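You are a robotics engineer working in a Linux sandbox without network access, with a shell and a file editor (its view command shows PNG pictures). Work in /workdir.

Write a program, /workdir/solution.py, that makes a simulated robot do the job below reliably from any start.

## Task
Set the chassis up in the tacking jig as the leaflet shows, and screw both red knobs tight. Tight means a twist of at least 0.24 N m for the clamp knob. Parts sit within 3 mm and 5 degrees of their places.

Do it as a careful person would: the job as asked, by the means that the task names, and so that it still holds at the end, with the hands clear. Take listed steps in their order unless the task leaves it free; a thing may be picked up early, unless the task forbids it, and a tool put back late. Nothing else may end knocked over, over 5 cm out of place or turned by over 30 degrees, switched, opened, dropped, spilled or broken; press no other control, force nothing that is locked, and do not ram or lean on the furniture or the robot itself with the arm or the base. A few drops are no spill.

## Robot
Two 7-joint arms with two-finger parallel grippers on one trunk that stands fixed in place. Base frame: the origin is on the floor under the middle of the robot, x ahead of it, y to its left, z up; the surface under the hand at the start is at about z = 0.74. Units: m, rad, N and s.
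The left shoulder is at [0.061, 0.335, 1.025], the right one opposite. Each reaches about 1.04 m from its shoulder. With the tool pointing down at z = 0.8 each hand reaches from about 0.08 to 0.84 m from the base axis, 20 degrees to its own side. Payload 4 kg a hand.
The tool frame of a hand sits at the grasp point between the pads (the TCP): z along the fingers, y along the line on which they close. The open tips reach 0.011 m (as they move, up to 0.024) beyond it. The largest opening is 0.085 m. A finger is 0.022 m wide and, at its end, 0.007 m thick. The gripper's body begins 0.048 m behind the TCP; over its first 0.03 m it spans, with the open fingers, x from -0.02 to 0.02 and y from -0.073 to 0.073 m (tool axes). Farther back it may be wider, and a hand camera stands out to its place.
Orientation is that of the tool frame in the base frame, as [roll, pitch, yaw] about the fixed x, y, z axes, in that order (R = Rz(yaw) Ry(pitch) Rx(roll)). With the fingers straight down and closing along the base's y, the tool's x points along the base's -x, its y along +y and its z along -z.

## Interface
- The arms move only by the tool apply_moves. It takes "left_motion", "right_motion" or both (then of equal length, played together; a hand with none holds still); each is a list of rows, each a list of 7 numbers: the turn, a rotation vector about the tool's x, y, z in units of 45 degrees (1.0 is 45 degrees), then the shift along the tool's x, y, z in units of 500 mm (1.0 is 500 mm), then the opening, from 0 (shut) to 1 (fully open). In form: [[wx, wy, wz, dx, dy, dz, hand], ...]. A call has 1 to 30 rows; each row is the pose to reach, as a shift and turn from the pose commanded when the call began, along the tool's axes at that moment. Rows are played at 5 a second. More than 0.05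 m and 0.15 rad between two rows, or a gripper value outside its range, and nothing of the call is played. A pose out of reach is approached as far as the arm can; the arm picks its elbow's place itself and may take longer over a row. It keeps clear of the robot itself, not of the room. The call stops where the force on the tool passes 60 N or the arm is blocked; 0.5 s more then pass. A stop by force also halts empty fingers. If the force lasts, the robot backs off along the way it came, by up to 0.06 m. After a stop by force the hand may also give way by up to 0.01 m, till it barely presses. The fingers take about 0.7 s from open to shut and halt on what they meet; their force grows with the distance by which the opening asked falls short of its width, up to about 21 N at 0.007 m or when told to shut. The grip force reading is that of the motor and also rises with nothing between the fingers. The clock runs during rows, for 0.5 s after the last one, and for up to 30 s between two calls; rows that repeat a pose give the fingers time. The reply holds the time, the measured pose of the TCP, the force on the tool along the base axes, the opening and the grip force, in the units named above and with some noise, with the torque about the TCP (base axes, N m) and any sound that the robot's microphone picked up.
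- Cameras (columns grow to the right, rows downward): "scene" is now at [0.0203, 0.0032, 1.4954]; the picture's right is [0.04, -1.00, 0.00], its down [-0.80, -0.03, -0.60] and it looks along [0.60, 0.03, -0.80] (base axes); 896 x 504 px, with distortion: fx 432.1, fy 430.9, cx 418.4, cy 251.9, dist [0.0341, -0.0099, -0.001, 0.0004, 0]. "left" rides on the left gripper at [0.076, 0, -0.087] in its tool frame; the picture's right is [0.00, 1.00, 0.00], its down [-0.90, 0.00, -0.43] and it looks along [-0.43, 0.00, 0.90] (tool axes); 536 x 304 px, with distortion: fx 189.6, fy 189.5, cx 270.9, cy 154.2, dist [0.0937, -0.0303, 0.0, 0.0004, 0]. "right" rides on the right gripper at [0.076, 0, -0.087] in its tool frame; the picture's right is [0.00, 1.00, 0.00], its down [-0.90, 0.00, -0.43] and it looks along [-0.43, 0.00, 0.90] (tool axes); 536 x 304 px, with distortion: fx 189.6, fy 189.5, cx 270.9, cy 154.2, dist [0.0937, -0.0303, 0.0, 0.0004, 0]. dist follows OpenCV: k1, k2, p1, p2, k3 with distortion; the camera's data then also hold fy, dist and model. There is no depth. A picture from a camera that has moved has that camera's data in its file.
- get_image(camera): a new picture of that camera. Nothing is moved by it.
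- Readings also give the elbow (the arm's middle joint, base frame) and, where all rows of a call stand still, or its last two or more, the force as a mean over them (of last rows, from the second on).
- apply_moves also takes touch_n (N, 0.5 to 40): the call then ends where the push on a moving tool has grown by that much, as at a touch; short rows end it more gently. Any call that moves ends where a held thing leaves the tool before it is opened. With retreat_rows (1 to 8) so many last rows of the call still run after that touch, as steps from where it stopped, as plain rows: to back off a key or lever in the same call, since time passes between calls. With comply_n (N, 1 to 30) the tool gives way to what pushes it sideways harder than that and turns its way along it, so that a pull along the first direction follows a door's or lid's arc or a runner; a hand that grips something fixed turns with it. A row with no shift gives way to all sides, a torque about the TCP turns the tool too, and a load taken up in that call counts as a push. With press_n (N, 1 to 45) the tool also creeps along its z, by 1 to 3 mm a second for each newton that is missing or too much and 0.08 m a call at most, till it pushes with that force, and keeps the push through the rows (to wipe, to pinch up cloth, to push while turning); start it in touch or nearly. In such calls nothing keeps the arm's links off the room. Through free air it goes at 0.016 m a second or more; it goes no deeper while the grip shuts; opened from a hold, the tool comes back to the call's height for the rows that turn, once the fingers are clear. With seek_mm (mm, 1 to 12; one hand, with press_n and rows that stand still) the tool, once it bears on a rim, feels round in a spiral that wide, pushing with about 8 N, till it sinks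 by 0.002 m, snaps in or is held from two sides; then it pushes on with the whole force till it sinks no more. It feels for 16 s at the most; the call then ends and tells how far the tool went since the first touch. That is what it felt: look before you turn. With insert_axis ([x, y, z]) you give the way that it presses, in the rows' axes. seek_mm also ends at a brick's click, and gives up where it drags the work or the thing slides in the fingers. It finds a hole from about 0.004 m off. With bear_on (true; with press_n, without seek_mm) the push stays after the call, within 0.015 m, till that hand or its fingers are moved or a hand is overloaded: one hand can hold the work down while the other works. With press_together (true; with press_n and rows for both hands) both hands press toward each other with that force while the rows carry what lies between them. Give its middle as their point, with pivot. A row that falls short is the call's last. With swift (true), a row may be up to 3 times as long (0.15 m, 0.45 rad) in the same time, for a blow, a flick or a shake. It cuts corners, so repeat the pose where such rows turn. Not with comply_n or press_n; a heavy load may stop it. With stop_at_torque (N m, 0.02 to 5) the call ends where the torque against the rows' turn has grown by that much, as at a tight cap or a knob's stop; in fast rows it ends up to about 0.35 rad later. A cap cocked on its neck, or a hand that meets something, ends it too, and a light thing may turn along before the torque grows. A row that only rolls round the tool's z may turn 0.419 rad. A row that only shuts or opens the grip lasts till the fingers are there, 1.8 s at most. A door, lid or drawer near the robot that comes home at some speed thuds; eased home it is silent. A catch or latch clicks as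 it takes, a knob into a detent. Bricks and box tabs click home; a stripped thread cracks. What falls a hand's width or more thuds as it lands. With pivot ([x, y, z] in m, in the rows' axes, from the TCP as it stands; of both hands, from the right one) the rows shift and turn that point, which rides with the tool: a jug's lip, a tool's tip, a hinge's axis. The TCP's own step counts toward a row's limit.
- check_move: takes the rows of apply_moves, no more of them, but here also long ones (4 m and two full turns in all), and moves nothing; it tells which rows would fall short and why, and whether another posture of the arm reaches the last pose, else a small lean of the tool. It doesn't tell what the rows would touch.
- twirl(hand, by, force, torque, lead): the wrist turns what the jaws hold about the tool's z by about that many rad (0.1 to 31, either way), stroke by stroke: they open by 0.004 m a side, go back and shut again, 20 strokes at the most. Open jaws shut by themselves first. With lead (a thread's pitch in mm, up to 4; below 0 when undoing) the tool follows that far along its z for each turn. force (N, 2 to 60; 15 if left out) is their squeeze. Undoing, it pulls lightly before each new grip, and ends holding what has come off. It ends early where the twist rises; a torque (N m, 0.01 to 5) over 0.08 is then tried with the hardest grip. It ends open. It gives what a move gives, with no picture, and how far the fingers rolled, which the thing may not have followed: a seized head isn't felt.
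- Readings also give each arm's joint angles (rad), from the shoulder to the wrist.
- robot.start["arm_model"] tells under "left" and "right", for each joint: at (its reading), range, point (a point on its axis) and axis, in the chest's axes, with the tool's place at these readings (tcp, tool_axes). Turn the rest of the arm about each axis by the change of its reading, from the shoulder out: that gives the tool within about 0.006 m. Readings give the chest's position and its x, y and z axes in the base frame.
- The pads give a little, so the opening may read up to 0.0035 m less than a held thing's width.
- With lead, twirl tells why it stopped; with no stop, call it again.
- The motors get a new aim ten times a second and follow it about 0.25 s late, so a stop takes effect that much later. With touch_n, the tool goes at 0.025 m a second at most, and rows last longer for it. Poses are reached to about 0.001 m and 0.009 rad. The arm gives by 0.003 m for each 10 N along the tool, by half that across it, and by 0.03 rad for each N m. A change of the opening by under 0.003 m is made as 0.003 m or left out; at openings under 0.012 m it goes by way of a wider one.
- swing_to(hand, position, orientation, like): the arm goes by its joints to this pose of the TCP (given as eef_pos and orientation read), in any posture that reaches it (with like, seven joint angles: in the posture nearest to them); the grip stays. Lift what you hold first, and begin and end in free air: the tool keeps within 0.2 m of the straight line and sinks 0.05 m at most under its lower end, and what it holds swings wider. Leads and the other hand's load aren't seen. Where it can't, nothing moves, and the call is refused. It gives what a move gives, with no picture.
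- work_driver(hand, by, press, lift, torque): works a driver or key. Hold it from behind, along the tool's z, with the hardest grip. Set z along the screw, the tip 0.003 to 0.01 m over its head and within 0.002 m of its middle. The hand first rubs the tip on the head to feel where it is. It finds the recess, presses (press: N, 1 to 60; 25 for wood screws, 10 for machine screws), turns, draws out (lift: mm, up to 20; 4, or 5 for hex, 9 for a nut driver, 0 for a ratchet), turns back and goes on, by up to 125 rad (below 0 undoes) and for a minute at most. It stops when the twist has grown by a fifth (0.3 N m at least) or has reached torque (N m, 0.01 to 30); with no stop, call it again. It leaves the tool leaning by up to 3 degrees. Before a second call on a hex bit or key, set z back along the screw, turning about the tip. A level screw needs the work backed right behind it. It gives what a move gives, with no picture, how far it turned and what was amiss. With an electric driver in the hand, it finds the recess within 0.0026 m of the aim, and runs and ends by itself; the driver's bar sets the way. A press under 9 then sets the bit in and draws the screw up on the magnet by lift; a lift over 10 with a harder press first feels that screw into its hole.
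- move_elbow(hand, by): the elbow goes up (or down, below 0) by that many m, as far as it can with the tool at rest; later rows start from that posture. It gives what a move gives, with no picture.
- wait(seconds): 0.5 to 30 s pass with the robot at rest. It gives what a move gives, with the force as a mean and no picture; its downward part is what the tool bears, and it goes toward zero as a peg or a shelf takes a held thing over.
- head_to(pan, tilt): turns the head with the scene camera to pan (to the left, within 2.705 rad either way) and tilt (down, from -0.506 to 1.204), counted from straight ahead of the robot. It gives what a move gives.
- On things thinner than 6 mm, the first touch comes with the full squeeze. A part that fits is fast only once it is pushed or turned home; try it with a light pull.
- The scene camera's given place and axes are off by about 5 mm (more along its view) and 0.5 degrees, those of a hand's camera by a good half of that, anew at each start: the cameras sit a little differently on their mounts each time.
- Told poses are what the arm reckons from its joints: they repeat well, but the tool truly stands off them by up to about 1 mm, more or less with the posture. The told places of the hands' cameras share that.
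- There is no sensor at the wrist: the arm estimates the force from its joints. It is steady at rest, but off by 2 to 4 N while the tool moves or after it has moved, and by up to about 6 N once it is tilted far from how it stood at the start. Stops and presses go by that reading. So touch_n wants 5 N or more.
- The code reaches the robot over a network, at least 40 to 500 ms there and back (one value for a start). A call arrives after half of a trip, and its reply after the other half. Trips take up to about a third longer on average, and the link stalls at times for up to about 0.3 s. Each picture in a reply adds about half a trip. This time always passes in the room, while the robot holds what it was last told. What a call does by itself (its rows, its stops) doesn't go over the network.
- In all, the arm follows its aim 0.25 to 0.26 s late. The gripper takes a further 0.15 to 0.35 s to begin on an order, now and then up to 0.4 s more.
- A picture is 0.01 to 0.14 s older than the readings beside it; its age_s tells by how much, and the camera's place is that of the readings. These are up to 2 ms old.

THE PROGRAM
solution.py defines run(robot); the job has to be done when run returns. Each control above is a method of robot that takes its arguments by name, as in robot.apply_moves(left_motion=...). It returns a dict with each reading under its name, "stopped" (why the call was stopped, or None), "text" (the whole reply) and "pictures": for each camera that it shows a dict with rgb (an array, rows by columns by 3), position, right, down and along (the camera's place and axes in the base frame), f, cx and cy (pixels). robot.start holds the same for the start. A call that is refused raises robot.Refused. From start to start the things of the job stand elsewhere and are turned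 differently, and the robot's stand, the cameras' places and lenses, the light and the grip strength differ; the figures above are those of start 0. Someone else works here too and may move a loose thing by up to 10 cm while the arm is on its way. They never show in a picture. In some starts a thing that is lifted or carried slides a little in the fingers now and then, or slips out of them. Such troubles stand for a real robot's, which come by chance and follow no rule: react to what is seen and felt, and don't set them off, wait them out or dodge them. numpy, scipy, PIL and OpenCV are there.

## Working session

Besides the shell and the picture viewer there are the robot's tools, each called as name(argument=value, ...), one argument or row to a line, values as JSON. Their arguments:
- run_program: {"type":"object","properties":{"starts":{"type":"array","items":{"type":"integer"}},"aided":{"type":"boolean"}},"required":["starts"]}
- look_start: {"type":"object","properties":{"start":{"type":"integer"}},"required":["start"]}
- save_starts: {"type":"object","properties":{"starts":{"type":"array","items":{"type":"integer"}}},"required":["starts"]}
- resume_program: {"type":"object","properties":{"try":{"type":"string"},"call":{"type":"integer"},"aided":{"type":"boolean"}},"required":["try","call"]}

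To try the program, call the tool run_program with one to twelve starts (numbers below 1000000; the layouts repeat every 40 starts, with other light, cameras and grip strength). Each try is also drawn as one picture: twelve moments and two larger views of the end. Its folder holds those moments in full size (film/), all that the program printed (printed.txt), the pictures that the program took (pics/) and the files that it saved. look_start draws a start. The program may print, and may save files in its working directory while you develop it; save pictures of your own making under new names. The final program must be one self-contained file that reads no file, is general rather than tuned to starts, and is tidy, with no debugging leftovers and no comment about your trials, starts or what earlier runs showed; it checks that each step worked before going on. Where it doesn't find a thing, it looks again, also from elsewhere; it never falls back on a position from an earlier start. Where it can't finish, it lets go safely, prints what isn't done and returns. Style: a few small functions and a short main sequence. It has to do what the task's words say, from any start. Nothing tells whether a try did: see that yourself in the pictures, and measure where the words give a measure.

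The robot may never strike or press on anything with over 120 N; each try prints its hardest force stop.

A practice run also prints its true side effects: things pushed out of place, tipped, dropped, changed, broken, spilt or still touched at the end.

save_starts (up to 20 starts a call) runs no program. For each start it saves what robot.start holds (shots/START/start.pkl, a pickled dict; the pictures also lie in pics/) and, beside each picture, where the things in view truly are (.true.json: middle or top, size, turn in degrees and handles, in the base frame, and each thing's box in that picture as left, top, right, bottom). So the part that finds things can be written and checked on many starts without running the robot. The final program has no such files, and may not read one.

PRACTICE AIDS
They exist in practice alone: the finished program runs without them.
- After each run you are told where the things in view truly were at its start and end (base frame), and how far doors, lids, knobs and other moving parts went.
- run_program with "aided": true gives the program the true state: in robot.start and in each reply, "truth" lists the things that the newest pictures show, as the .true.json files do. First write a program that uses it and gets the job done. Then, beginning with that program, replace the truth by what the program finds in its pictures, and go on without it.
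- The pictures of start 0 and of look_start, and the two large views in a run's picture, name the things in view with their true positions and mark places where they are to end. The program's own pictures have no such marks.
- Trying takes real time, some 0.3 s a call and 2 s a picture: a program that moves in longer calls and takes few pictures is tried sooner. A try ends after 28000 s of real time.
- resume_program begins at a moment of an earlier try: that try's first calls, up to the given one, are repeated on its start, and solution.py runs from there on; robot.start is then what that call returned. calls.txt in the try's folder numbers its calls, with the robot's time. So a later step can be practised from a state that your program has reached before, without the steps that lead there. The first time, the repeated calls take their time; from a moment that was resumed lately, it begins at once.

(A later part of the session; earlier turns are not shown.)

```bash
cd /workdir/dev; cat p0_head.py p1_shapes.py p2_vision.py
```

```text
import collections
import contextlib
import functools

import cv2
import numpy as np
from scipy.spatial import KDTree
from scipy.spatial.transform import Rotation

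X, Y, Z = np.eye(3)
DEG = np.pi / 180
MM = 0.001


class Trouble(Exception):
    """A step did not work out; the caller may look again and repeat it."""


# ---------------------------------------------------------------- poses

def turn(vector):
    return cv2.Rodrigues(np.asarray(vector, float))[0]


def turn_of(R):
    return Rotation.from_matrix(R).as_rotvec()


def pose(at=(0, 0, 0), R=np.eye(3)):
    T = np.eye(4)
    T[:3, :3], T[:3, 3] = R, at
    return T


def flat(x, y, z, yaw=0.0):
    return pose((x, y, z), turn(yaw * Z))


def inverse(T):
    return pose(-T[:3, :3].T @ T[:3, 3], T[:3, :3].T)


def apply(T, points):
    return np.asarray(points) @ T[:3, :3].T + T[:3, 3]


def shifted(T, by):
    return pose(T[:3, 3] + by, T[:3, :3])


def turned(T, vector, about):
    return pose(about, turn(vector)) @ pose(-about) @ T


def halfway(A, B):
    return pose((A + B)[:3, 3] / 2, turn(turn_of(B[:3, :3] @ A[:3, :3].T) / 2) @ A[:3, :3])


def yaw_of(T):
    return np.arctan2(T[1, 0], T[0, 0])


def tilt_of(T):
    return np.arccos(np.clip(T[2, 2], -1, 1))


def unit(v):
    return v / (np.linalg.norm(v, axis=-1, keepdims=True) + 1e-12)


def wrap(angle):
    return (angle + np.pi) % (2 * np.pi) - np.pi


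def tool_axes(heading, lean=(0, 0, 0)):
    """Fingers down with the camera on the side of `heading`, then leaned by a level turn."""
    return turn(lean) @ turn(heading * Z) @ np.diag([1.0, -1.0, -1.0])


def heading_and_lean(R):
    axis = np.cross(-Z, R[:, 2])
    lean = unit(axis) * np.arctan2(np.linalg.norm(axis), -R[2, 2])
    return yaw_of(turn(-lean) @ R), lean


# ---------------------------------------------------------------- shapes, drawn in mm
# An edge is a row: point, tangent, outward direction, contrast (+1 lighter inside, -1 darker, 0 either).

def line(a, b, out, contrast=0, step=5):
    a, b = np.array(a) * MM, np.array(b) * MM
    n = int(max(np.linalg.norm(b - a) / (step * MM), 2))
    along = (np.arange(n)[:, None] + 0.5) / n
    return np.c_[a + (b - a) * along, np.tile([*unit(b - a), *out, contrast], (n, 1))]


def ring(x, y, z, radius, contrast=0, n=20):
    angle = np.arange(n)[:, None] * 2 * np.pi / n
    out = np.cos(angle) * X + np.sin(angle) * Y
    return np.c_[([x, y, z] + radius * out) * MM, np.cross(Z, out), out, np.full(n, contrast)]


def frame(x, y, z, hx, hy, contrast=0, step=5):
    return np.vstack([line((x - hx, y + s * hy, z), (x + hx, y + s * hy, z), s * Y, contrast, step) for s in (-1, 1)] +
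                     [line((x + s * hx, y - hy, z), (x + s * hx, y + hy, z), s * X, contrast, step) for s in (-1, 1)])


def carried(T, edges):
    R = T[:3, :3].T
    return np.c_[apply(T, edges[:, :3]), edges[:, 3:6] @ R, edges[:, 6:9] @ R, edges[:, 9]]


def box(hx, hy, z0, z1, x=0, y=0):
    return (x, y, (z0 + z1) / 2, hx, hy, abs(z1 - z0) / 2, False)


def rod(radius, z0, z1, x=0, y=0):
    return (x, y, (z0 + z1) / 2, radius, radius, (z1 - z0) / 2, True)


class Shape:
    """Boxes and upright rods, with the edges by which a camera knows them."""

    def __init__(self, solids, marks=(), outlined=False, spacing=4):
        self.solids = [(np.array(s[:3]) * MM, np.array(s[3:6]) * MM, s[6]) for s in solids]
        self.marks = np.vstack([np.zeros((0, 10)), *marks])
        self.outlined = outlined
        self.skins = [self.skin(*solid, spacing * MM) for solid in self.solids]
        self.cloud = np.vstack(self.skins)
        self.height = self.cloud[:, 2].max()
        self.middle = Z * self.height / 2
        self.radius = np.linalg.norm(self.cloud[:, :2], axis=1).max()

    @staticmethod
    def skin(middle, half, is_rod, spacing):
        axes = [np.linspace(-1, 1, int(np.ceil(2 * h / spacing)) + 1) for h in half]
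        grid = np.stack(np.meshgrid(*axes), -1).reshape(-1, 3)
        grid = grid[abs(grid).max(1) == 1]
        if is_rod:
            grid[:, :2] = unit(grid[:, :2]) * abs(grid[:, :2]).max(1, keepdims=True)
        return middle + grid * half

    def blocks(self, points, eye, margin=-0.15 * MM):
        """Which of the sight lines from the points to the eye pass through the shape."""
        way = eye - points
        way[abs(way) < 1e-9] = 1e-9
        hit = np.zeros(len(points), bool)
        for middle, half, is_rod in self.solids:
            p, half = points - middle, half + margin
            t = np.sort([(-half - p) / way, (half - p) / way], axis=0)
            enter, leave = np.maximum(t[0].max(1), 0), np.minimum(t[1].min(1), 1)
            if is_rod:
                a, b = (way[:, :2] ** 2).sum(1), (way[:, :2] * p[:, :2]).sum(1)
                root = np.sqrt(np.maximum(b * b - a * ((p[:, :2] ** 2).sum(1) - half[0] ** 2), 0))
                enter, leave = np.maximum(enter, (-b - root) / a), np.minimum(leave, (root - b) / a)
            hit |= enter < leave
        return hit

    def outline(self, eye):
        """The edges along which the shape stands against its background."""
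        edges = []
        for middle, half, is_rod in self.solids:
            (x, y, z), (hx, hy, hz) = middle / MM, half / MM
            if is_rod:
                edges += [ring(x, y, z + s * hz, hx, n=int(8 + 1.6 * hx)) for s in (-1, 1)]
                to_eye = (eye - middle) * (1, 1, 0)
                angle = np.arccos(min(half[0] / np.linalg.norm(to_eye), 1))
                for out in (turn(s * angle * Z) @ unit(to_eye) for s in (-1, 1)):
                    edges.append(line((x, y, z - hz) + hx * out, (x, y, z + hz) + hx * out, out, step=2))
            else:
                edges += [frame(x, y, z + s * hz, hx, hy, step=3) for s in (-1, 1)]
                edges += [line((x + s * hx, y + t * hy, z - hz), (x + s * hx, y + t * hy, z + hz), X, step=3)
                          for s in (-1, 1) for t in (-1, 1)]
        edges = np.vstack(edges)
        across = unit(np.cross(edges[:, 3:6], edges[:, :3] - eye))
        behind = edges[:, :3] + 0.1 * unit(edges[:, :3] - eye)
        left, right = (self.blocks(behind + s * 0.8 * MM * across, eye, 0) for s in (1, -1))
        edges[:, 6:9] = np.where(left[:, None], -across, across)
        return edges[left != right]

    def edges(self, eye):
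        edges = self.marks
        if self.outlined:
            grazing = self.solids[0][2] and abs(unit(eye - self.middle)[2]) < 0.35
            edges = self.outline(eye) if grazing else np.vstack([self.outline(eye), edges])
        return edges[~self.blocks(edges[:, :3], eye)]


def tip_length(gap):
    """How far the finger tips reach beyond the TCP at this opening."""
    return np.sqrt(0.057 ** 2 - (gap / 2 - 0.0055) ** 2) - 0.0323


@functools.cache
def gripper(gap_mm):
    """The pads and the rest of a hand, in the tool frame."""
    tip, inner = tip_length(gap_mm * MM) / MM, gap_mm / 2
    pads, rest = [], [box(20, 42, -100, -48), rod(40, -330, -100), box(10, 18, -118, -82, x=-45),
                      box(18, 15, -116, -83, x=82), box(25, 46, -165, -140, x=58)]
    for s in (-1, 1):
        pads += [box(11, 3.5, tip - 38, tip, y=s * (inner + 3.5)), box(8, 3, tip - 38, tip - 7, y=s * (inner + 9.5))]
        rest.append(box(14, 9, tip - 44, tip - 38, y=s * (inner + 10)))
        for k in range(5):
            near, far = max(inner + 1 - k * inner / 4, 1), min(inner + 39 + 10 * k, 64 + 0.14 * gap_mm)
            rest.append(box(14 + min(4 * k, 6), (far - near) / 2, tip - 56 - 12 * k, tip - 44 - 12 * k, y=s * (far + near) / 2))
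    return Shape(pads, spacing=5), Shape(rest, spacing=7.5)


def plate(tabs, body, notch):
    top = [line((s * notch, y, 38), (s * tabs, y, 38), y * Y, step=4) for s in (-1, 1) for y in (-1, 1)]
    ends = [line((x, -0.6, 38), (x, 0.6, 38), np.sign(x) * X) for x in (-tabs, tabs)]
    return Shape([box(tabs, 1, 19, 38), box(body, 1, 0, 19)], top + ends)


def channel_marks():
    marks = [ring(s * 48, s * 24, 2, 4.5) for s in (-1, 1)]
    marks += [line((s * 80, -46, 2), (s * 80, 46, 2), s * X) for s in (-1, 1)]
    for y, out in ((-50, -Y), (-48, Y), (48, -Y), (50, Y)):
        marks += [line((x - 20, y, 40), (x + 20, y, 40), out) for x in (-48, 0, 48)]
    slots = [line((x + s * 1.25, y, 22), (x + s * 1.25, y, 36), -s * X, step=2.5)
             for x in (-72, -24, 24, 72) for y in (-50, -48, 48, 50) for s in (-1, 1)]
    return marks + slots


ROUND, PLATES = ('pin', 'boss', 'post', 'washer', 'knob'), ('wall', 'divider', 'spine')
SHAPES = {
    'jig': Shape([box(155, 75, -20, -4), box(63, 75, -4, 0)] + [box(37, 75, -4, 0, x=s * 118) for s in (-1, 1)] +
                 [box(82, 9.5, -4, 0, y=s * 65.5) for s in (-1, 1)] + [rod(4, 0, 80, x=s * 104) for s in (-1, 1)] +
                 [rod(7.5, 0, 5, s * 141, t * 61) for s in (-1, 1) for t in (-1, 1)],
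                 [frame(0, 0, 0, 154.7, 74.7, step=8)] +
                 [ring(s * x, s * y, 0, 5.5, -1, 16) for s in (-1, 1) for x, y in ((134, 0), (48, 24))], spacing=5),
    'rack': Shape([box(84, 92, 0, 18)], [frame(0, 0, 18, 84, 92, 1, 8)]),
    'block': Shape([box(105, 55, 0, 18)] + [box(5, 20, 18, 26, x, -25) for x in (26, 78)],
                   [frame(0, 0, 18, 105, 55, 1, 8)] + [ring(x, 28, 18, 5.5, -1, 12) for x in (-78, -26, 26, 78)]),
    'leaflet': Shape([box(212, 96, 0, 6, y=95)] + [box(212, 6, 20 * k, 20 * k + 24, y=6 + 11.5 * k) for k in range(13)],
                     [line((-210, 0, 4), (210, 0, 4), -Y, step=12)] +
                     [line((s * 210, 0, 4), (s * 210, 190, 4), s * X) for s in (-1, 1)], spacing=500),
    'bin': Shape([box(68, 102, 0, 90)], [line((s * 63, -40, 85), (s * 63, 95, 85), s * X) for s in (-1, 1)] +
                 [line((-63, 95, 85), (63, 95, 85), Y, step=3)], spacing=500),
    'channel': Shape([box(80, 50, 0, 2)] + [box(80, 1, 0, 40, y=y) for y in (-49, 49)], channel_marks()),
    'wall': plate(54, 47.5, 3),
    'divider': plate(54, 47.5, 3),
    'spine': plate(78, 70.5, 0),
    'bar': Shape([box(55, 8, 0, 12)], [frame(0, 0, z, 55, 8, step=3) for z in (0, 12)], outlined=True),
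    'strap': Shape([box(41, 12.5, 0, 10)], [frame(0, 0, z, 41, 12.5, step=4) for z in (0, 10)] +
                   [ring(x, 0, z, 5, -1) for x in (-1, 29) for z in (0, 10)], outlined=True),
    'pin': Shape([rod(5, 0, 12), rod(8, 12, 20), rod(4, 20, 40), rod(2.6, 40, 44)], [ring(0, 0, 20, 8)], outlined=True),
    'boss': Shape([rod(8, 0, 16)], [ring(0, 0, z, r, c) for z in (0, 16) for r, c in ((8, 0), (4.4, -1))], outlined=True),
    'post': Shape([rod(5, 0, 12), rod(9, 12, 60), rod(3.7, 60, 68)], outlined=True),
    'washer': Shape([rod(11.5, 0, 4)], [ring(0, 0, 4, 11.3), ring(0, 0, 4, 4.7)], outlined=True),
    'knob': Shape([rod(8.5, 0, 8), rod(16, 8, 20)], [ring(0, 0, 20, 16), ring(0, 0, 20, 4, -1)], outlined=True),
}

# ---------------------------------------------------------------- pictures

def sample(image, uv):
    uv = uv.astype(np.float32)
    flat_uv = uv.reshape(-1, uv.shape[-2], 2)
    values = cv2.remap(image, flat_uv, None, cv2.INTER_LINEAR, borderMode=cv2.BORDER_CONSTANT)
    return values.reshape(uv.shape[:-1] + image.shape[2:])


def ramp(value, low, high):
    return np.clip((value - low) / (high - low), 0, 1).astype(np.float32)


class View:
    """One picture with its camera. `mount` is the camera's shift and turn from its told place."""

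    def __init__(self, picture, mount=np.zeros(6), tool=None, gap=0.085):
        u, _, vt = np.linalg.svd(np.array([picture['right'], picture['down'], picture['along']]).T)
        self.told, self.mount, self.tool, self.gap = pose(picture['position'], u @ vt), mount, tool, gap
        self.focal = np.array([picture['f'], picture.get('fy', picture['f'])])
        self.centre = np.array([picture['cx'], picture['cy']])
        self.dist = np.array(picture.get('dist', np.zeros(5)), float)
        self.rgb = picture['rgb'].astype(np.float32)
        self.size = np.array(self.rgb.shape[1::-1])

    @property
    def camera(self):
        return self.told @ pose(self.mount[:3], turn(self.mount[3:]))

    @property
    def eye(self):
        return self.camera[:3, 3]

    def project(self, points):
        q = apply(inverse(self.camera), points)
        x, y = np.moveaxis(q[..., :2] / np.maximum(q[..., 2:], 1e-3), -1, 0)
        r = np.minimum(x * x + y * y, 3.0)
        k1, k2, p1, p2, k3 = self.dist
        gain = 1 + r * (k1 + r * (k2 + r * k3))
        uv = [x * gain + 2 * p1 * x * y + p2 * (r + 2 * x * x), y * gain + p1 * (r + 2 * y * y) + 2 * p2 * x * y]
        return np.stack(uv, -1) * self.focal + self.centre

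    def rays(self, uv):
        lens = np.c_[np.diag([*self.focal, 0])[:, :2], [*self.centre, 1]]
        xy = cv2.undistortPoints(np.reshape(uv, (-1, 1, 2)).astype(float), lens, self.dist).reshape(-1, 2)
        return np.c_[xy, np.ones(len(xy))] @ self.camera[:3, :3].T

    def on_level(self, uv, z):
        rays = self.rays(uv)
        return self.eye + rays * ((z - self.eye[2]) / np.minimum(rays[:, 2:], -1e-3))

    def behind_hand(self, points, margin):
        if self.tool is None:
            return np.zeros(len(points), bool)
        pads, rest = gripper(round(self.gap / MM))
        points, eye = apply(inverse(self.tool), points), apply(inverse(self.tool), self.eye)
        eye = eye + 0.03 * unit(points - eye)
        return pads.blocks(points, eye, margin) | rest.blocks(points, eye, margin)

    def clear(self):
        """1 where the picture is not covered by the camera's own hand, else 0."""
        uv = np.stack(np.meshgrid(*(np.arange(1.5, n, 4) for n in self.size)), -1)
        covered = self.behind_hand(self.eye + self.rays(uv), 2 * MM).reshape(uv.shape[:2])
        return cv2.erode(cv2.resize(1 - covered.astype(np.float32), self.size), np.ones((5, 5))).round()

    def shows(self, points):
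        return sample(self.clear, self.project(np.reshape(points, (-1, 3)))) > 0.99

    def logs(self):
        """Log colours, counted from the grey of the bench."""
        logs = np.log(self.rgb + 8)
        pixels = logs[::4, ::4][self.clear[::4, ::4] > 0]
        pixels = pixels[np.ptp(pixels, axis=1) <= max(np.percentile(np.ptp(pixels, axis=1), 20), 0.2)]
        return logs - np.median(pixels[pixels.mean(1) <= np.percentile(pixels.mean(1), 70)], axis=0)

    def directions(self):
        """Edge directions as doubled angles, of length 1 where the edge is distinct."""
        gy, gx = np.gradient(cv2.GaussianBlur(np.log(self.rgb + 25), (0, 0), 0.5), axis=(0, 1))
        doubled = np.dstack([(gx * gx - gy * gy).mean(2), 2 * (gx * gy).mean(2)])
        return doubled / ((gx * gx + gy * gy).mean(2, keepdims=True) + 0.035 ** 2)

    def colours(self):
        """How much each pixel looks like each material, from 0 to 1."""
        light, warm, yellow = self.logs.mean(2), self.logs[..., 0] - self.logs[..., 1], self.logs[..., 1] - self.logs[..., 2]
        around = cv2.medianBlur(np.clip(128 + 60 * light, 0, 255).astype(np.uint8), 5) / np.float32(60)
        speckle = cv2.GaussianBlur(abs(light + 128 / 60 - around), (0, 0), 2)
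        return {'blue': ramp(-warm - yellow, 0.25, 0.5),
                'red': ramp(warm - 1.5 * abs(yellow), 0.12, 0.3),
                'copper': ramp(warm - 0.35 * yellow, 0.06, 0.2) * ramp(yellow, 0.15, 0.27),
                'brass': ramp(yellow - warm, 0.28, 0.42),
                'black': ramp(-light, 0.5, 0.9) * ramp(-abs(warm + yellow), -0.7, -0.4),
                'steel': ramp(speckle, 0.01, 0.05) * ramp(-abs(warm + yellow), -0.4, -0.2) * ramp(light, -1.0, -0.6)}


# ---------------------------------------------------------------- fitting edges

def find_edges(view, edges, reach):
    """Looks across each edge for the nearest strong step; gives normals, the steps' offsets and weights."""
    uv = view.project(edges[:, :3])
    along = unit(view.project(edges[:, :3] + 1e-4 * edges[:, 3:6]) - uv)
    normal = along[:, ::-1] * (1, -1)
    outward = view.project(edges[:, :3] + 1e-4 * edges[:, 6:9]) - uv
    normal[(outward * normal).sum(1) < 0] *= -1
    s = np.arange(-reach - 1, reach + 1.01, 0.5)
    spots = uv[:, None] + s[:, None] * normal[:, None]
    profile = sum(sample(view.rgb, spots + k * along[:, None]) for k in (-0.8, 0, 0.8)) / 3
    drop = profile[:, :-2] - profile[:, 2:]
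    step = np.where(edges[:, 9:] == 0, np.sqrt((drop ** 2).mean(2)), drop.mean(2) * edges[:, 9:])
    before, here, after = step[:, :-2], step[:, 1:-1], step[:, 2:]
    merit = np.sqrt(np.maximum(here, 0)) * (here >= before) * (here > after) * np.exp(-0.5 * (s[2:-2] / reach) ** 2)
    best = np.arange(len(uv)), merit.argmax(1)
    bend = np.minimum(before[best] - 2 * here[best] + after[best], -1e-6)
    offset = s[2:-2][best[1]] + np.clip(0.25 * (before[best] - after[best]) / bend, -0.5, 0.5)
    weight = np.clip((here[best] - 2.5) / 8, 0, 1) * (merit[best] > 0)
    return normal, (uv * normal).sum(1) + offset, weight


def fit(views, edges_of, points_of, start, spread, reaches):
    """Bends parameters until modelled edges lie on the pictures' edges.

    edges_of(x, view) gives the visible edges, points_of(x, view, points) carries them to the base frame.
    Returns the parameters and the share of edges that were found in their place.
    """
    x, share = np.array(start, float), 0.0
    for reach in reaches:
        rows = []
        for view in views:
            edges = edges_of(x, view)
            if len(edges) < 4:
                continue
            normal, target, weight = find_edges(view, carried(points_of(x, view), edges), reach)
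            miss = [(view.project(apply(points_of(x + dx, view), edges[:, :3])) * normal).sum(1) - target
                    for dx in (*np.diag(spread) * 1e-3, 0)]
            swell = 0.4 * (edges[:, 9] >= 0)  # blur makes an outline look a little too wide or too narrow
            rows.append(np.c_[(np.array(miss[:-1]) - miss[-1]).T * 1e3, swell, miss[-1], weight])
        if not rows:
            return x, 0.0
        rows = np.vstack(rows)
        J, miss, weight, step = rows[:, :-2], rows[:, -2], rows[:, -1], np.zeros(len(x) + 1)
        for scale in np.geomspace(0.6 * reach, max(0.15 * reach, 0.45), 6):
            w = weight / (1 + ((miss + J @ step) / scale) ** 2) ** 2 / 0.5 ** 2
            step = -np.linalg.solve(J.T @ (J * w[:, None]) + np.eye(len(step)), J.T @ (w * miss) + [*(x - start) / spread, 0])
        x = x + step[:-1] * spread
        share = np.mean((weight > 0.1) & (abs(miss + J @ step) < 0.8))
    return x, share


def visible_edges(kind, T, view, others=()):
    """The edges of a thing at T, in its own frame, that neither the hand nor other things hide."""
    edges = SHAPES[kind].edges(apply(inverse(T), view.eye))
    points = apply(T, edges[:, :3])
    uv = view.project(points)
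    seen = ((uv > 6) & (uv < view.size - 6)).all(1) & ~view.behind_hand(points, 1.5 * MM)
    for other in others:
        back = inverse(other.T)
        seen &= ~SHAPES[other.kind].blocks(apply(back, points), apply(back, view.eye))
    return edges[seen]


def fit_pose(kind, T, views, spread, reaches=(5, 3, 2, 2), others=(), axes=np.eye(3)):
    """Refines T by a shift and a turn in `axes`; spread gives their likely sizes in mm and degrees."""
    middle = apply(T, SHAPES[kind].middle)

    def placed(x, view=None):
        return shifted(turned(T, axes @ x[3:], middle), axes @ x[:3])

    spread = np.maximum(spread, 1e-3) * np.repeat([MM, DEG], 3)
    x, share = fit(views, lambda x, view: visible_edges(kind, placed(x), view, others), placed, np.zeros(6), spread, reaches)
    return placed(x), share


# ---------------------------------------------------------------- searching the bench

CELL = 3 * MM
BENCH = np.stack(np.meshgrid(np.arange(0.2, 1.2, CELL), np.arange(-0.75, 0.7, CELL), indexing='ij'), -1)


def level(z):
    return np.dstack([BENCH, np.full(BENCH.shape[:2], z)])


def edge_map(views, z):
    """Edge directions on the level z (as doubled angles), averaged over the views."""
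    total, count = 0, 0.3
    for view in views:
        uv = view.project(level(z))
        gray = cv2.GaussianBlur(np.log(sample(view.rgb, uv).mean(2) + 15), (0, 0), 0.7)
        valid = cv2.erode(sample(view.clear, uv), np.ones((5, 5))) > 0.99
        weight = valid * np.minimum(view.focal[0] * CELL / np.linalg.norm(level(z) - view.eye, axis=2) / 1.5, 1) ** 2
        gx, gy = np.gradient(gray)
        total = total + weight * (gx + 1j * gy) ** 2 / (gx * gx + gy * gy + 0.025 ** 2)
        count = count + weight
    return cv2.GaussianBlur(np.dstack([total.real / count, total.imag / count]).astype(np.float32), (0, 0), 0.8)


def search_bench(edges, views, z, yaws, allowed=1):
    """The best allowed place on the bench for level edges whose frame lies at height z, with its score."""
    edges = edges[abs(edges[:, 5]) < 0.5]
    heights = edges[:, 2].round(4)
    maps = {h: edge_map(views, z + h) for h in np.unique(heights)}
    half = int(np.linalg.norm(edges[:, :2], axis=1).max() / CELL) + 2
    best = (-1, None)
    for yaw in yaws:
        turned, score = carried(flat(0, 0, 0, yaw * DEG), edges), 0
        for h, directions in maps.items():
            chosen = turned[heights == h]
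            doubled = (chosen[:, 6] + 1j * chosen[:, 7]) ** 2
            kernel = np.zeros((2 * half + 1, 2 * half + 1, 2), np.float32)
            np.add.at(kernel, tuple((chosen[:, :2] / CELL + half).round().astype(int).T), np.c_[doubled.real, doubled.imag])
            score = score + sum(cv2.filter2D(directions[..., k], -1, kernel[..., k], borderType=cv2.BORDER_CONSTANT) for k in (0, 1))
        score = score * allowed / len(edges)
        cell = np.unravel_index(score.argmax(), score.shape)
        best = max(best, (score[cell], flat(*BENCH[cell], z, yaw * DEG)), key=lambda found: found[0])
    return best
```

```bash
cd /workdir/dev; cat p3_arm.py p4_find.py
```

```text
# ---------------------------------------------------------------- arms

UPPER_ARM, FOREARM, WRIST_TO_TCP, REACH = 0.4208, 0.3143, 0.3095, 0.728
WIDE, CAMERA_PLACE = 0.085, (0.0764, 0, -0.0866)
EASY_POSTURE = [-1.05, 0.57, -0.63, 1.52, 0.35, 1.17, 0.35]


class Arm:
    """One arm: where it is, what it can reach, and its plain moves."""

    def __init__(self, robot, side):
        self.robot, self.side, self.sign = robot, side, 1 if side == 'left' else -1
        self.shoulder = np.add(robot.start['chest position'], robot.start['arm_model'][side]['point'][1])
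        self.home, self.parked = pose((0.44, self.sign * 0.62, 0.95), tool_axes(0)), False
        self.mount, self.bias = np.zeros(6), np.zeros(3)
        self.load, self.hold = None, None
        self.read(robot.start)
        self.aim, self.opening = self.T.copy(), min(self.gap, WIDE)
        self.tool_from_camera = inverse(pose(CAMERA_PLACE, self.T[:3, :3].T @ View(robot.start['pictures'][side]).told[:3, :3]))

    def read(self, reply):
        def get(name):
            return np.array(reply[f'{self.side}_{name}'], float)
        self.T = pose(get('eef_pos') + self.bias, Rotation.from_euler('xyz', get('orientation')).as_matrix())
        self.gap, self.joints = float(get('finger_gap')), get('joint angles')
        self.force, self.reply = get('ft_force'), reply  #DBG

    def wrist(self, T):
        return T[..., :3, 3] - WRIST_TO_TCP * T[..., :3, 2] - self.shoulder

    def elbow(self, T):
        wrist = self.wrist(T)
        reach = np.linalg.norm(wrist, axis=-1, keepdims=True)
        along = np.minimum((reach ** 2 + UPPER_ARM ** 2 - FOREARM ** 2) / (2 * reach), UPPER_ARM)
        return along * wrist / reach + np.sqrt(UPPER_ARM ** 2 - along ** 2) * unit(Z - wrist * wrist[..., 2:] / reach ** 2)

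    def posture(self, T):
        """Shoulder-to-wrist distance, wrist bend and hand roll at tool poses, with the elbow up."""
        wrist = self.wrist(T)
        x, y, z = np.einsum('...i,...ij->j...', unit(wrist - self.elbow(T)), T[..., :3, :3])
        return np.linalg.norm(wrist, axis=-1), np.arccos(np.clip(z, -1, 1)), np.arctan2(y, x)

    def elbow_lead(self, T):
        """How far the elbow is out from over the shoulder, where the arm may turn into its mirrored posture."""
        return (self.elbow(T) * unit(self.wrist(T) * (1, 1, 0))).sum(-1)

    def reaches(self, T, slack=0.0):
        reach, bend, roll = self.posture(T)
        return ((0.27 < reach) & (reach < REACH + 1e-4) & (18 * DEG - slack < bend) & (bend < 112 * DEG + slack / 2) &
                (abs(roll) < 142 * DEG + 2 * slack))

    def drawn_in(self, T):
        """T, moved level toward the shoulder if it lies beyond reach."""
        wrist = self.wrist(T)
        excess = np.linalg.norm(wrist[:2]) - np.sqrt(REACH ** 2 - wrist[2] ** 2)
        return shifted(T, -max(excess, 0) * unit(wrist * (1, 1, 0)))

    def between(self, A, B, step=0.04):
        """Rows from A to B that turn the hand the way round that its last joint allows."""
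        (h0, l0), (h1, l1) = heading_and_lean(A[:3, :3]), heading_and_lean(B[:3, :3])
        rolled = -self.sign * self.joints[6] if A is self.aim else 0
        roll = rolled + wrap(self.posture(A)[2] - rolled)
        free = self.posture(B)[2] - roll
        spin = free + wrap(h1 - h0 - free)
        n = int(max(np.linalg.norm(B[:3, 3] - A[:3, 3]) / step, np.hypot(spin, np.linalg.norm(l1 - l0)) / 0.125)) + 1
        return [self.drawn_in(pose(A[:3, 3] + (B[:3, 3] - A[:3, 3]) * t, tool_axes(h0 + spin * t, l0 + (l1 - l0) * t)))
                for t in np.arange(1, n + 1) / n]

    def call(self, control, aim=None, **arguments):
        """Calls a control that is to end at the aim, if it has one; tells why the robot stopped it, if it did."""
        try:
            reply = getattr(self.robot, control)(**arguments)
        except self.robot.Refused as refusal:
            raise Trouble(f'the robot refused a move: {refusal}') from None
        self.read(reply)
        arrived = aim is not None and not reply['stopped'] and abs(self.T - aim)[:3, 3].max() < 4 * MM
        self.aim = aim.copy() if arrived else self.T
        return reply['stopped']

    def play(self, path, **options):
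        """Plays tool poses as rows; tells why the robot stopped them, if it did."""
        for poses in np.array_split(path, -(-len(path) // 24)):
            steps = inverse(self.aim) @ poses
            rows = np.c_[turn_of(steps[:, :3, :3]) / (45 * DEG), steps[:, :3, 3] / 0.5, np.full(len(steps), self.opening / WIDE)]
            aim = None if 'press_n' in options else poses[-1]
            stopped = self.call('apply_moves', aim, **{f'{self.side}_motion': rows.tolist()}, **options)
            if self.load and self.gap < MM:
                part, self.load = self.load, None
                part.T = self.T @ self.hold
                raise Trouble(f'the {part.kind} slipped out of the fingers')
            if stopped:
                return stopped

    def move(self, T, step=0.04, **options):
        return self.play(self.between(self.aim, T, step), **options)

    def grip(self, opening):
        self.opening = min(opening, WIDE)
        self.play([self.aim])

    def swing_home(self):
        self.call('swing_to', hand=self.side, position=self.home[:3, 3].tolist(), orientation=[np.pi, 0, 0],
                  like=EASY_POSTURE)

    def look(self):
        """A view from the hand; the readings are from then on counted as the camera's told place has them."""
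        view = View(self.robot.get_image(camera=self.side)['pictures'][self.side], self.mount, gap=self.gap)
        view.tool = view.told @ self.tool_from_camera
        change = 0.7 * (view.tool - self.T)[:3, 3]
        self.bias, self.aim, self.T = self.bias + change, shifted(self.aim, change), view.tool
        return view


# ---------------------------------------------------------------- finding the things

def calibrate(views, jig):
    """Fits the mount that these views of one camera share, together with the jig's pose."""
    mount = views[0].mount

    def placed(x, view):
        mount[:] = x[4:]
        return shifted(jig, x[:3]) @ flat(0, 0, 0, x[3])

    x, share = fit(views, lambda x, view: visible_edges('jig', placed(x, view), view), placed, np.zeros(10),
                   np.array([8 * MM, 8 * MM, 0.3 * MM, 2 * DEG] + [3 * MM] * 3 + [0.4 * DEG] * 3), (9, 7, 5, 3, 2, 2, 2))
    return placed(x, None), share


MATERIAL = {'bar': 'copper', 'strap': 'blue', 'knob': 'red', 'boss': 'brass', 'post': 'black', 'pin': 'steel', 'washer': 'steel'}
# The tilts about its x axis at which a thing can rest on a level floor, in degrees.
RESTS = {'bar': (0, 90), 'strap': (0, 90), 'knob': (0, 47, 90, 180), 'boss': (0, 90), 'post': (0, 90), 'pin': (0, 90, 102),
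         'washer': (0,)}
TABLE = 0.74


class Thing:
    def __init__(self, kind, T):
        self.kind, self.T, self.placed = kind, T, False

    @property
    def middle(self):
        return apply(self.T, SHAPES[self.kind].middle)

    @property
    def cloud(self):
        return apply(self.T, SHAPES[self.kind].cloud)

    @property
    def on_side(self):
        return self.kind in ('bar', 'strap') + PLATES and bool(abs(self.T[2, 1]) > 0.7)


def cells(points, size):
    return (points[..., :2] - BENCH[0, 0]) / size


def height_map(things):
    """The height of the topmost thing over each square millimetre of the bench."""
    heights = np.full(np.multiply(BENCH.shape[:2], round(CELL / MM)), TABLE, np.float32)
    skins = [apply(thing.T, skin) for thing in things for skin in SHAPES[thing.kind].skins]
    for skin in sorted(skins, key=lambda points: points[:, 2].max()):
        hull = cv2.convexHull((cells(skin, MM)[:, ::-1] * 16).round().astype(np.int32))
        cv2.fillConvexPoly(heights, hull, float(skin[:, 2].max()), shift=4)
    return heights


def widened(heights, margin):
    return cv2.dilate(heights, cv2.getStructuringElement(cv2.MORPH_ELLIPSE, (2 * round(margin / MM) + 1,) * 2))


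def height_at(heights, points):
    index = np.clip(cells(points, MM).round().astype(int), 0, np.subtract(heights.shape, 1))
    return heights[index[..., 0], index[..., 1]]


def colour_maps(views, z, screens=()):
    """How much the level z looks like each material, averaged over the views that the screens leave free."""
    total, count, points = dict.fromkeys(views[0].colours, 0), 0.2, level(z)
    for view in views:
        uv = view.project(points)
        weight = sample(view.clear, uv) * np.minimum(0.36 / np.linalg.norm(points - view.eye, axis=2), 1) ** 3
        for screen in screens:
            corners = apply(screen.T, SHAPES[screen.kind].cloud) - view.eye
            shadow = view.eye + corners * np.clip((z - view.eye[2]) / np.minimum(corners[:, 2:], -1e-3), 1, 10)
            cv2.fillConvexPoly(weight, cv2.convexHull(cells(shadow, CELL)[:, ::-1].round().astype(np.int32)), 0)
        total = {name: total[name] + weight * sample(view.colours[name], uv) for name in total}
        count = count + weight
    return {name: total[name] / count for name in total}


def likely_spots(kind, maps, allowed, count):
    """The allowed places where the material of this kind is densest, or stands out most from what is around."""
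    blur = max(0.3 * SHAPES[kind].radius, 4 * MM) / CELL
    near_by, around = (np.array([cv2.GaussianBlur(colours[MATERIAL[kind]], (0, 0), b) for colours in maps]) for b in (blur, 4 * blur))
    spots = []
    for density in (near_by.max(0), (near_by - 0.8 * around).max(0)):
        peaks = allowed & (density == cv2.dilate(density, np.ones((9, 9)))) & (density > 0.04)
        spots += [spot for spot in BENCH[peaks][np.argsort(-density[peaks])[:count]]
                  if all(np.linalg.norm(spot - other) > 0.007 for other in spots)]
    return spots


def headings(kind, tilt, step):
    """The yaws in which a thing looks different when it is tilted by that much about its x axis."""
    if kind in ROUND and abs(np.sin(tilt)) < 0.1:
        return [0]
    either_way = kind in ('bar', 'boss', 'channel') and abs(np.sin(2 * tilt)) < 0.1
    return np.arange(0, 180 if either_way else 360, step) * DEG


def resting(kind, R, spot, floor=TABLE):
    """The pose with the axes R in which a thing rests on a level floor with its middle over the spot."""
    shape = SHAPES[kind]
    return pose(np.append(spot, floor - (shape.cloud @ R[2]).min()) - R @ shape.middle * (1, 1, 0), R)


def likeness(kind, T, views, others, shifts=np.zeros((1, 3))):
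    """How well edges and colour in the views agree with a thing at T plus each of the shifts."""
    total, count = np.zeros(len(shifts)), 10.0
    for view in views:
        edges = carried(T, visible_edges(kind, T, view, others))
        if len(edges) < 4:
            continue
        uv = view.project(edges[:, :3])
        along = unit(view.project(edges[:, :3] + 1e-4 * edges[:, 3:6]) - uv) @ (1, 1j)
        moved = (view.project(edges[:, :3].mean(0) + shifts) - view.project(edges[:, :3].mean(0)))[:, None]
        sharp = -(sample(view.directions, uv + moved) @ (1, 1j) * along.conj() ** 2).real
        inside = view.project(edges[:, :3] + 2.5 * MM * edges[:, 6:9] * np.where(edges[:, 9:] < 0, 1, -1))
        total += (0.7 * sharp + 0.3 * sample(view.colours[MATERIAL[kind]], inside + moved)).sum(1)
        count += len(edges)
    return total / count


def best_views(views, point, count):
    return sorted((view for view in views if view.shows(point)[0]), key=lambda view: np.linalg.norm(view.eye - point))[:count]


def near(things, point, distance):
    return [thing for thing in things if np.linalg.norm((thing.middle - point)[:2]) < distance + SHAPES[thing.kind].radius]


def apart(kind, A, B):
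    """The farthest that any point of a thing moves between two poses."""
    return np.linalg.norm(apply(A, SHAPES[kind].cloud) - apply(B, SHAPES[kind].cloud), axis=1).max()


def hovering(kind, T, heights):
    cloud = apply(T, SHAPES[kind].cloud)
    return (cloud[:, 2] - height_at(heights, cloud)).min()


def settle(kind, T, views, others, heights):
    """Fits a thing as resting level, or as clearly tilted where that agrees better with the views; gives pose and share."""
    T, share = fit_pose(kind, T, views, (3, 3, 0.3, 0, 0, 8), (3, 2, 2), others)
    tilted, better = fit_pose(kind, T, views, (3, 3, 3, 10, 10, 8), (4, 3, 2, 2), others)
    distinct = better > share + 0.1 and len(views) > 1 and apart(kind, T, tilted) > 2.5 * MM
    return (tilted, better - 0.1) if distinct and hovering(kind, tilted, heights) < 2.5 * MM else (T, share)


def doubt(part, misses):
    """What speaks against a find: few parts are overturned, and a hand may have missed one that seemed to lie just so."""
    tried = sum(miss.kind == part.kind and np.linalg.norm(miss.middle - part.middle) < 0.01 and
                abs(tilt_of(miss.T) - tilt_of(part.T)) < 25 * DEG for miss in misses)
    return 0.03 * (part.T[2, 2] < 0.8) + 0.12 * tried


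def recognise(kind, spot, views, things, heights, misses):
    """The best pose for a thing of this kind close to the spot, with its likeness."""
    span = 0.5 * SHAPES[kind].radius + 8 * MM
    grid = np.stack(np.meshgrid(np.arange(-span, span, 1.5 * MM), np.arange(-12, 13, 1.5) * MM, 0), -1).reshape(-1, 3)
    floors = np.unique(height_at(heights, np.append(spot, 0) + grid).round(3))[:3]
    point = np.append(spot, floors[0] + 8 * MM)
    views, others = best_views(views, point, 5), near(things, point, 0.05)
    fits = []
    for tilt in np.array(RESTS[kind]) * DEG:
        found = []
        for yaw in headings(kind, tilt, 15 if kind in ROUND else 6):
            T = resting(kind, turn(yaw * Z) @ turn(tilt * X), spot, floors[0])
            shifts = np.array([apply(flat(0, 0, floor - floors[0], yaw), grid) for floor in floors])
            scores = likeness(kind, T, views, [], np.vstack(shifts)).reshape(len(floors), -1)
            found += [(score.max(), shifted(T, shift[score.argmax()])) for score, shift in zip(scores, shifts)]
        for _, T in sorted(found, key=lambda f: -f[0])[:2]:
            T, share = settle(kind, T, views, others, heights)
            score = likeness(kind, T, views, others)[0]
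            fits.append((score + 0.25 * share - doubt(Thing(kind, T), misses), score, T))
    return max(fits, key=lambda f: f[0])[1:]
```

```bash
cd /workdir/dev; cat p5_plan.py p6_move.py
```

```text
# ---------------------------------------------------------------- planning grips

# Width between the pads, the plane midway between them, and the patch that they can touch: half length, foot, top (mm).
GRIPS = {'bar': (16, 0, 54, 0, 12), 'strap': (25, 0, 40, 0, 10), 'channel': (2, 49, 19, 14, 40),
         'wall': (2, 0, 47, 0, 38), 'divider': (2, 0, 47, 0, 38), 'spine': (2, 0, 70, 0, 38),
         'pin': (16, 0, 0, 12, 20), 'boss': (16, 0, 0, 0, 16), 'post': (18, 0, 0, 12, 60),
         'washer': (23, 0, 0, 0, 4), 'knob': (32, 0, 0, 8, 20)}
SIDE_GRIPS = {'bar': (12, -6, 54, -8, 8), 'strap': (10, -5, 40, -12.5, 12.5), **dict.fromkeys(PLATES, (38, -19, 47, -1, 1))}
MOVABLE = ('bar', 'strap', 'pin', 'boss', 'post', 'knob', 'channel')
Plan = collections.namedtuple('Plan', 'arm start width opening cost pick place', defaults=[None])


@functools.cache
def symmetries(kind):
    """The turns that leave a part looking the same."""
    yaws = range(0, 360, 15) if kind in ROUND else [0] if kind == 'strap' else [0, 180]
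    turns = [flat(0, 0, 0, yaw * DEG) for yaw in yaws]
    if kind in ('bar', 'strap', 'boss', 'washer'):
        turns += [T @ pose(Z * SHAPES[kind].height, turn(np.pi * X)) for T in turns]
    return np.array(turns)


def grip_sizes(kind, on_side):
    return np.array((SIDE_GRIPS if on_side else GRIPS)[kind]) * MM


@functools.cache
def grips(kind, on_side):
    """Tool poses in the part's frame that hold it, each with a cost for a small or lopsided hold."""
    width, plane, half, foot, top = grip_sizes(kind, on_side)
    upright = pose(R=turn(-90 * DEG * on_side * X))
    if on_side and kind in PLATES:  # at one end, which leaves the middle free for the other hand
        return upright @ [pose((0.041, plane, foot + 2 * MM + tip_length(width)), tool_axes(side)) for side in (0, np.pi)], np.zeros(2)
    patch = np.stack(np.meshgrid(np.arange(-half, half + 1e-6, 2 * MM), plane, np.arange(foot + MM / 2, top, MM)), -1).reshape(-1, 3)
    ample = (10 if half else 1) * min(top - foot, 0.024) / MM
    steps = int((half + 0.01) / (4 * MM))
    tips = np.stack(np.meshgrid(np.arange(-steps, steps + 1) * 4 * MM, plane,
                                np.arange(max(foot - 0.0045, top - 0.028), top + 0.008, (1 if top - foot < 0.02 else 3) * MM)), -1).reshape(-1, 3)
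    poses, costs, most = [], [], 180 if kind == 'knob' else 135 if kind in ROUND else 60
    balance = 0.011 if kind in PLATES else 0.04
    for side in [0] if kind in ROUND else [0, np.pi]:
        for pitch in [-4, 4, *np.arange(-most, most + 1, 7.5)]:
            R = tool_axes(side, Y * pitch * DEG)
            on_pad = (patch - tips[:, None]) @ R
            touched = (abs(on_pad[..., 0]) < 0.01) & (abs(on_pad[..., 2] + 0.019) < 0.018)
            count = np.maximum(touched.sum(1), 1)
            lopsided, off_pad = (touched * patch[:, 0]).sum(1) / count, (touched * on_pad[..., 0]).sum(1) / count
            cost = 2 * np.maximum(1 - count / ample, 0) ** 2 + (lopsided / balance) ** 2 + 0.4 * (off_pad / 0.008) ** 2 + 2 * (top - tips[:, 2])
            good = count > 0.24 * ample
            poses += [pose(tip - R[:, 2] * tip_length(width), R) for tip in tips[good]]
            costs += list(cost[good])
    return upright @ np.array(poses), np.array(costs)


class Room:
    """Tells where a hand has room to come down on a part; the tighter the margins, the higher the cost."""

    def __init__(self, others, part, other_hand=None):
        self.other_hand = None if other_hand is None else KDTree(other_hand)
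        around, with_part = height_map(others), height_map(others + [part])
        self.maps = [(widened(around, pads * MM), widened(with_part, rest * MM), cost)
                     for pads, rest, cost in ((1, 1, 4), (2, 5, 0.7), (4, 9, 0))]

    def tips_free(self, poses, width):
        tips = np.array([[x, y * (width / 2 + 3 * MM), tip_length(width)] for x in (-0.011, 0.011) for y in (-1, 1)])
        return above(self.maps[0][0], poses, tips, 0.9 * MM)

    def cost(self, poses, width, opening):
        pads, rest = gripper(round(opening / MM))
        pads = pads.cloud + Z * (tip_length(width) - tip_length(opening))
        costs, free = np.full(len(poses), np.inf), np.ones(len(poses), bool)
        if self.other_hand is not None:
            free = np.array([self.other_hand.query(apply(T, np.vstack([pads, rest.cloud])))[0].min() > 0.009 for T in poses])
        for for_pads, for_rest, cost in self.maps:
            free[free] = above(for_pads, poses[free], pads, 0.9 * MM) & above(for_rest, poses[free], rest.cloud, 4 * MM)
            costs[free] = cost
        return costs


def above(heights, poses, cloud, gap):
    points = cloud @ np.swapaxes(poses[..., :3, :3], -1, -2) + poses[..., None, :3, 3]
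    return (points[..., 2] > height_at(heights, points) + gap).all(-1)


def strain(arm, poses, easy_lean, rise):
    """A cost for leaning, rolling and stretching at tool poses; infinite where they or the way up are out of reach."""
    lean, camera_low = np.arccos(np.clip(-poses[..., 2, 2], -1, 1)), np.maximum(-poses[..., 2, 0], 0)
    reach, _, roll = arm.posture(poses)
    raised = poses.copy()
    raised[..., 2, 3] += rise
    cost = (lean / easy_lean) ** 2 + camera_low ** 2 + 0.04 * roll ** 2 + 0.3 * ramp(reach, 0.70, REACH)
    return np.where(arm.reaches(poses) & arm.reaches(raised) & (lean < 61 * DEG), cost, np.inf)


def swings(part):
    """The pose of a part, then poses into which closing fingers swing it; each with the width to span and a cost."""
    width, _, _, foot, top = grip_sizes(part.kind, part.on_side)
    yield part.T, width, 0
    if part.kind == 'spine' and not part.on_side:
        for roll in (2, -2, 4, -4, 6, -6):
            yield part.T @ pose(R=turn(roll * DEG * X)), width + 0.004, (roll / 5) ** 2
    elif part.kind in ('bar', 'strap') or (part.kind in ('pin', 'post') and abs(part.T[2, 2]) < 0.5):
        pivot = apply(part.T, Z * (foot + top) / 2) if part.kind in ROUND else part.middle
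        for yaw in np.array([15, -15, 30, -30, 45, -45]) * DEG:
            yield turned(part.T, yaw * Z, pivot), (width + 0.026 * abs(np.sin(yaw))) / np.cos(yaw), 2 + 4 * yaw ** 2


def reach_costs(arm, tools, room, width, easy_lean, rise):
    free, costs = tools[..., 2, 2] < -0.48, np.full(tools.shape[:2], np.inf)
    free[free] = room.tips_free(tools[free], width)
    costs[free] = strain(arm, tools[free], easy_lean, rise)
    return costs


def cheapest_grip(costs, ends, width, opening, limit):
    """The grip under the cost limit that leaves the hand room at both ends, as (cost, pick, place), or None."""
    bound, best = costs + sum(strains.min(1) for _, _, strains in ends), None
    for k in np.argsort(bound)[:3000]:
        if bound[k] >= limit - 0.02:
            break
        total, chosen = costs[k], []
        for tools, room, strains in ends:
            usable = np.isfinite(strains[k])
            options = strains[k][usable] + room.cost(tools[k][usable], width, opening)
            total += options.min()
            chosen.append(tools[k][usable][options.argmin()])
            if total >= limit:
                break
        else:
            limit, best = total, (total, *chosen)
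    return best


def release_height(kind, entry):
    """How far above its target a part leaves the fingers, or a knob meets its stud."""
    return entry if kind == 'knob' and entry else 0.003 if kind in ('boss', 'washer') else 0


def plan_transfer(arms, part, others, target=None, entry=None, other_hand=None):
    """The easiest way for an arm to take the part, and to set it at the target if there is one; None if there is no way.

    A seat in the jig has an entry height, a place on the table has none.
    """
    kind, width, floor = part.kind, grip_sizes(part.kind, part.on_side)[0], height_map(others)
    poses, costs = grips(kind, part.on_side)
    if kind == 'knob' and entry:
        on_axis = abs(poses[:, 0, 3] + (poses[:, 2, 3] - 0.014) * poses[:, 0, 2]) < MM
        costs = np.where(on_axis & (poses[:, 2, 2] < -np.cos(8 * DEG)), costs + (poses[:, 0, 2] / 0.07) ** 2, np.inf)
    at_target = {arm: [] for arm in arms}
    if target is not None:
        easy_lean, way_in = (30 * DEG, entry - release_height(kind, entry) + 0.006) if entry else (45 * DEG, 0.02)
        target = shifted(target, Z * release_height(kind, entry))
        places, room = target @ symmetries(kind) @ poses[:, None], Room(others, Thing(kind, target))
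        at_target = {arm: [(places, room, reach_costs(arm, places, room, width, easy_lean, way_in))] for arm in arms}
    best, room = None, Room(others, part, other_hand)
    for start, span, extra in swings(part):
        if extra >= 2 and kind not in ROUND:
            costs = np.where(abs(poses[:, 0, 3] + tip_length(width) * poses[:, 0, 2]) < 0.013, costs, np.inf)
        if (best and extra >= best.cost) or (extra >= 2 and not above(floor, start, SHAPES[kind].cloud, -3 * MM)):
            continue
        picks = start @ symmetries(kind) @ poses[:, None]
        for arm in arms:
            ends = [(picks, room, reach_costs(arm, picks, room, width, 45 * DEG, 0.025))] + at_target[arm]
            for opening, tight in ((max(span + 0.011, 0.014), 0), (max(span + 0.006, 0.012), 0.5)):
                found = cheapest_grip(costs + extra + tight, ends, width, opening, best.cost if best else np.inf)
                if found:
                    best = Plan(arm, start, width, opening, *found)
    return best


def cost_of(plan):
    return plan.cost if plan else 99


# ---------------------------------------------------------------- getting about

class Cell:
    """The robot and what it knows of the bench."""

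    def __init__(self, robot):
        self.robot, self.arms = robot, [Arm(robot, 'left'), Arm(robot, 'right')]
        self.things, self.jig, self.misses = [], None, []
        self.sweeps, self.rack_pulled = 0, False

    def besides(self, part):
        return [thing for thing in self.things if thing is not part]

    def every(self, *kinds):
        return [thing for thing in self.things if thing.kind in kinds]

    def loose(self, *kinds):
        return [thing for thing in self.every(*kinds or GRIPS) if not thing.placed]


def bulk(arm):
    """Points on the hand and its load, in the tool frame."""
    clouds = [shape.cloud for gap in {arm.gap, max(arm.gap, arm.opening)} for shape in gripper(round(gap / MM))]
    return np.vstack(clouds + ([apply(arm.hold, SHAPES[arm.load.kind].cloud)] if arm.load else []))


def route(cell, arm, T):
    """Rows that go up, across and down to T, no higher than the things on the bench require."""
    heights, cloud = widened(height_map(cell.besides(arm.load)), 0.011), bulk(arm)
    far = np.linalg.norm((T - arm.aim)[:2, 3]) > 0.15
    if far:
        heights = np.maximum(heights, TABLE + 0.065)
    for z in np.arange(max(arm.aim[2, 3], T[2, 3]), 1.2, 0.012):
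        A, B = (arm.drawn_in(shifted(P, Z * (z - P[2, 3]))) for P in (arm.aim, T))
        out = ((A + B)[:3, 3] / 2 - arm.shoulder) * (1, 1, 0)
        ways = [arm.between(A, B)]
        for P in (A, B):
            via = pose(arm.shoulder * (1, 1, 0) + 0.52 * unit(out) + z * Z, tool_axes(heading_and_lean(P[:3, :3])[0]))
            ways.append(arm.between(A, via) + arm.between(via, B))
        lead = min(0.13, arm.elbow_lead(A), arm.elbow_lead(B)) - 0.015
        for way in ways[:1 if np.linalg.norm(A - B) < 0.2 and z < 1.0 else 3]:
            poses = np.array([A] + way)
            if (arm.reaches(poses[1:], 12 * DEG).all() and arm.elbow_lead(poses).min() > lead and
                    above(heights, poses, cloud, 0.012).all()):
                return arm.between(arm.aim, A, 0.025) + [A] + way + [B] + arm.between(B, T, 0.025)
    raise Trouble('no free way for the arm')


def travel(cell, arm, T):
    for other in cell.arms:
        if other is not arm and not other.parked:
            park(cell, other)
    arm.parked = False
    drive(arm, route(cell, arm, T))


def drive(arm, path):
    """Plays a path, lets the arm settle, and makes sure that it has arrived."""
    def miss():
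        return np.linalg.norm((arm.T - path[-1])[:3, 3])

    stopped = arm.play(path + path[-1:] * 2)
    if not stopped and miss() > 0.002:
        log('redrive', arm.side, (arm.T - path[-1])[:3, 3] * 1000, arm.joints)  #DBG
        arm.aim = arm.T
        stopped = arm.move(path[-1], 0.01)
    arm.aim = halfway(arm.aim, arm.T)  # rows count from the commanded pose, which the readings tell only roughly
    if stopped or miss() > 0.006:
        log('drive', arm.side, arm.T[:3, 3] * 1000, path[-1][:3, 3] * 1000, arm.joints, stopped, said(arm))  #DBG
        raise Trouble(f'the {arm.side} arm did not get through: {stopped or "out of reach"}')


def park(cell, arm):
    """Takes an arm to the side, and back into an easy posture if it has drifted out of it."""
    stopped = arm.play(route(cell, arm, arm.home))
    if stopped:
        raise Trouble(f'the {arm.side} arm did not get to the side: {stopped}')
    if abs(arm.joints - EASY_POSTURE).max() > 0.7:
        log('swing', arm.side, arm.joints)  #DBG
        arm.swing_home()
    arm.parked = True


def facing_axes(arm, point):
    """Tool axes with which the arm looks at a point with ease."""
    out = (point - arm.shoulder) * (1, 1, 0)
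    lean = np.clip((np.linalg.norm(out) - 0.62) / WRIST_TO_TCP, 0.2, 0.8)
    return tool_axes(np.arctan2(out[1], out[0]), lean * np.cross(unit(out), Z))


def nearer_arm(cell, point):
    return min(cell.arms, key=lambda arm: np.linalg.norm(point - arm.shoulder))


def close_views(cell, arm, point, R, distance=0.075):
    """Two views of a point with the tool axes R: one from aside, and then one along the fingers."""
    heights, cloud, views = widened(height_map(cell.besides(arm.load)), 0.008), bulk(arm), []
    for offsets in ([(-0.04, 0.055, -0.02), (-0.04, -0.055, -0.02), (0, 0.055, -0.03), (0, -0.055, -0.03)], [(0, 0, 0)]):
        options = [arm.drawn_in(pose(point + R @ (offset - Z * (distance + more)) + Z * more, R))
                   for more in np.arange(0, 0.16, 0.01) for offset in offsets]
        T = next((T for T in options if arm.reaches(T, 8 * DEG) and above(heights, T, cloud, 0.008)), None)
        if T is not None:
            travel(cell, arm, T)
            views.append(arm.look())
    return views
```

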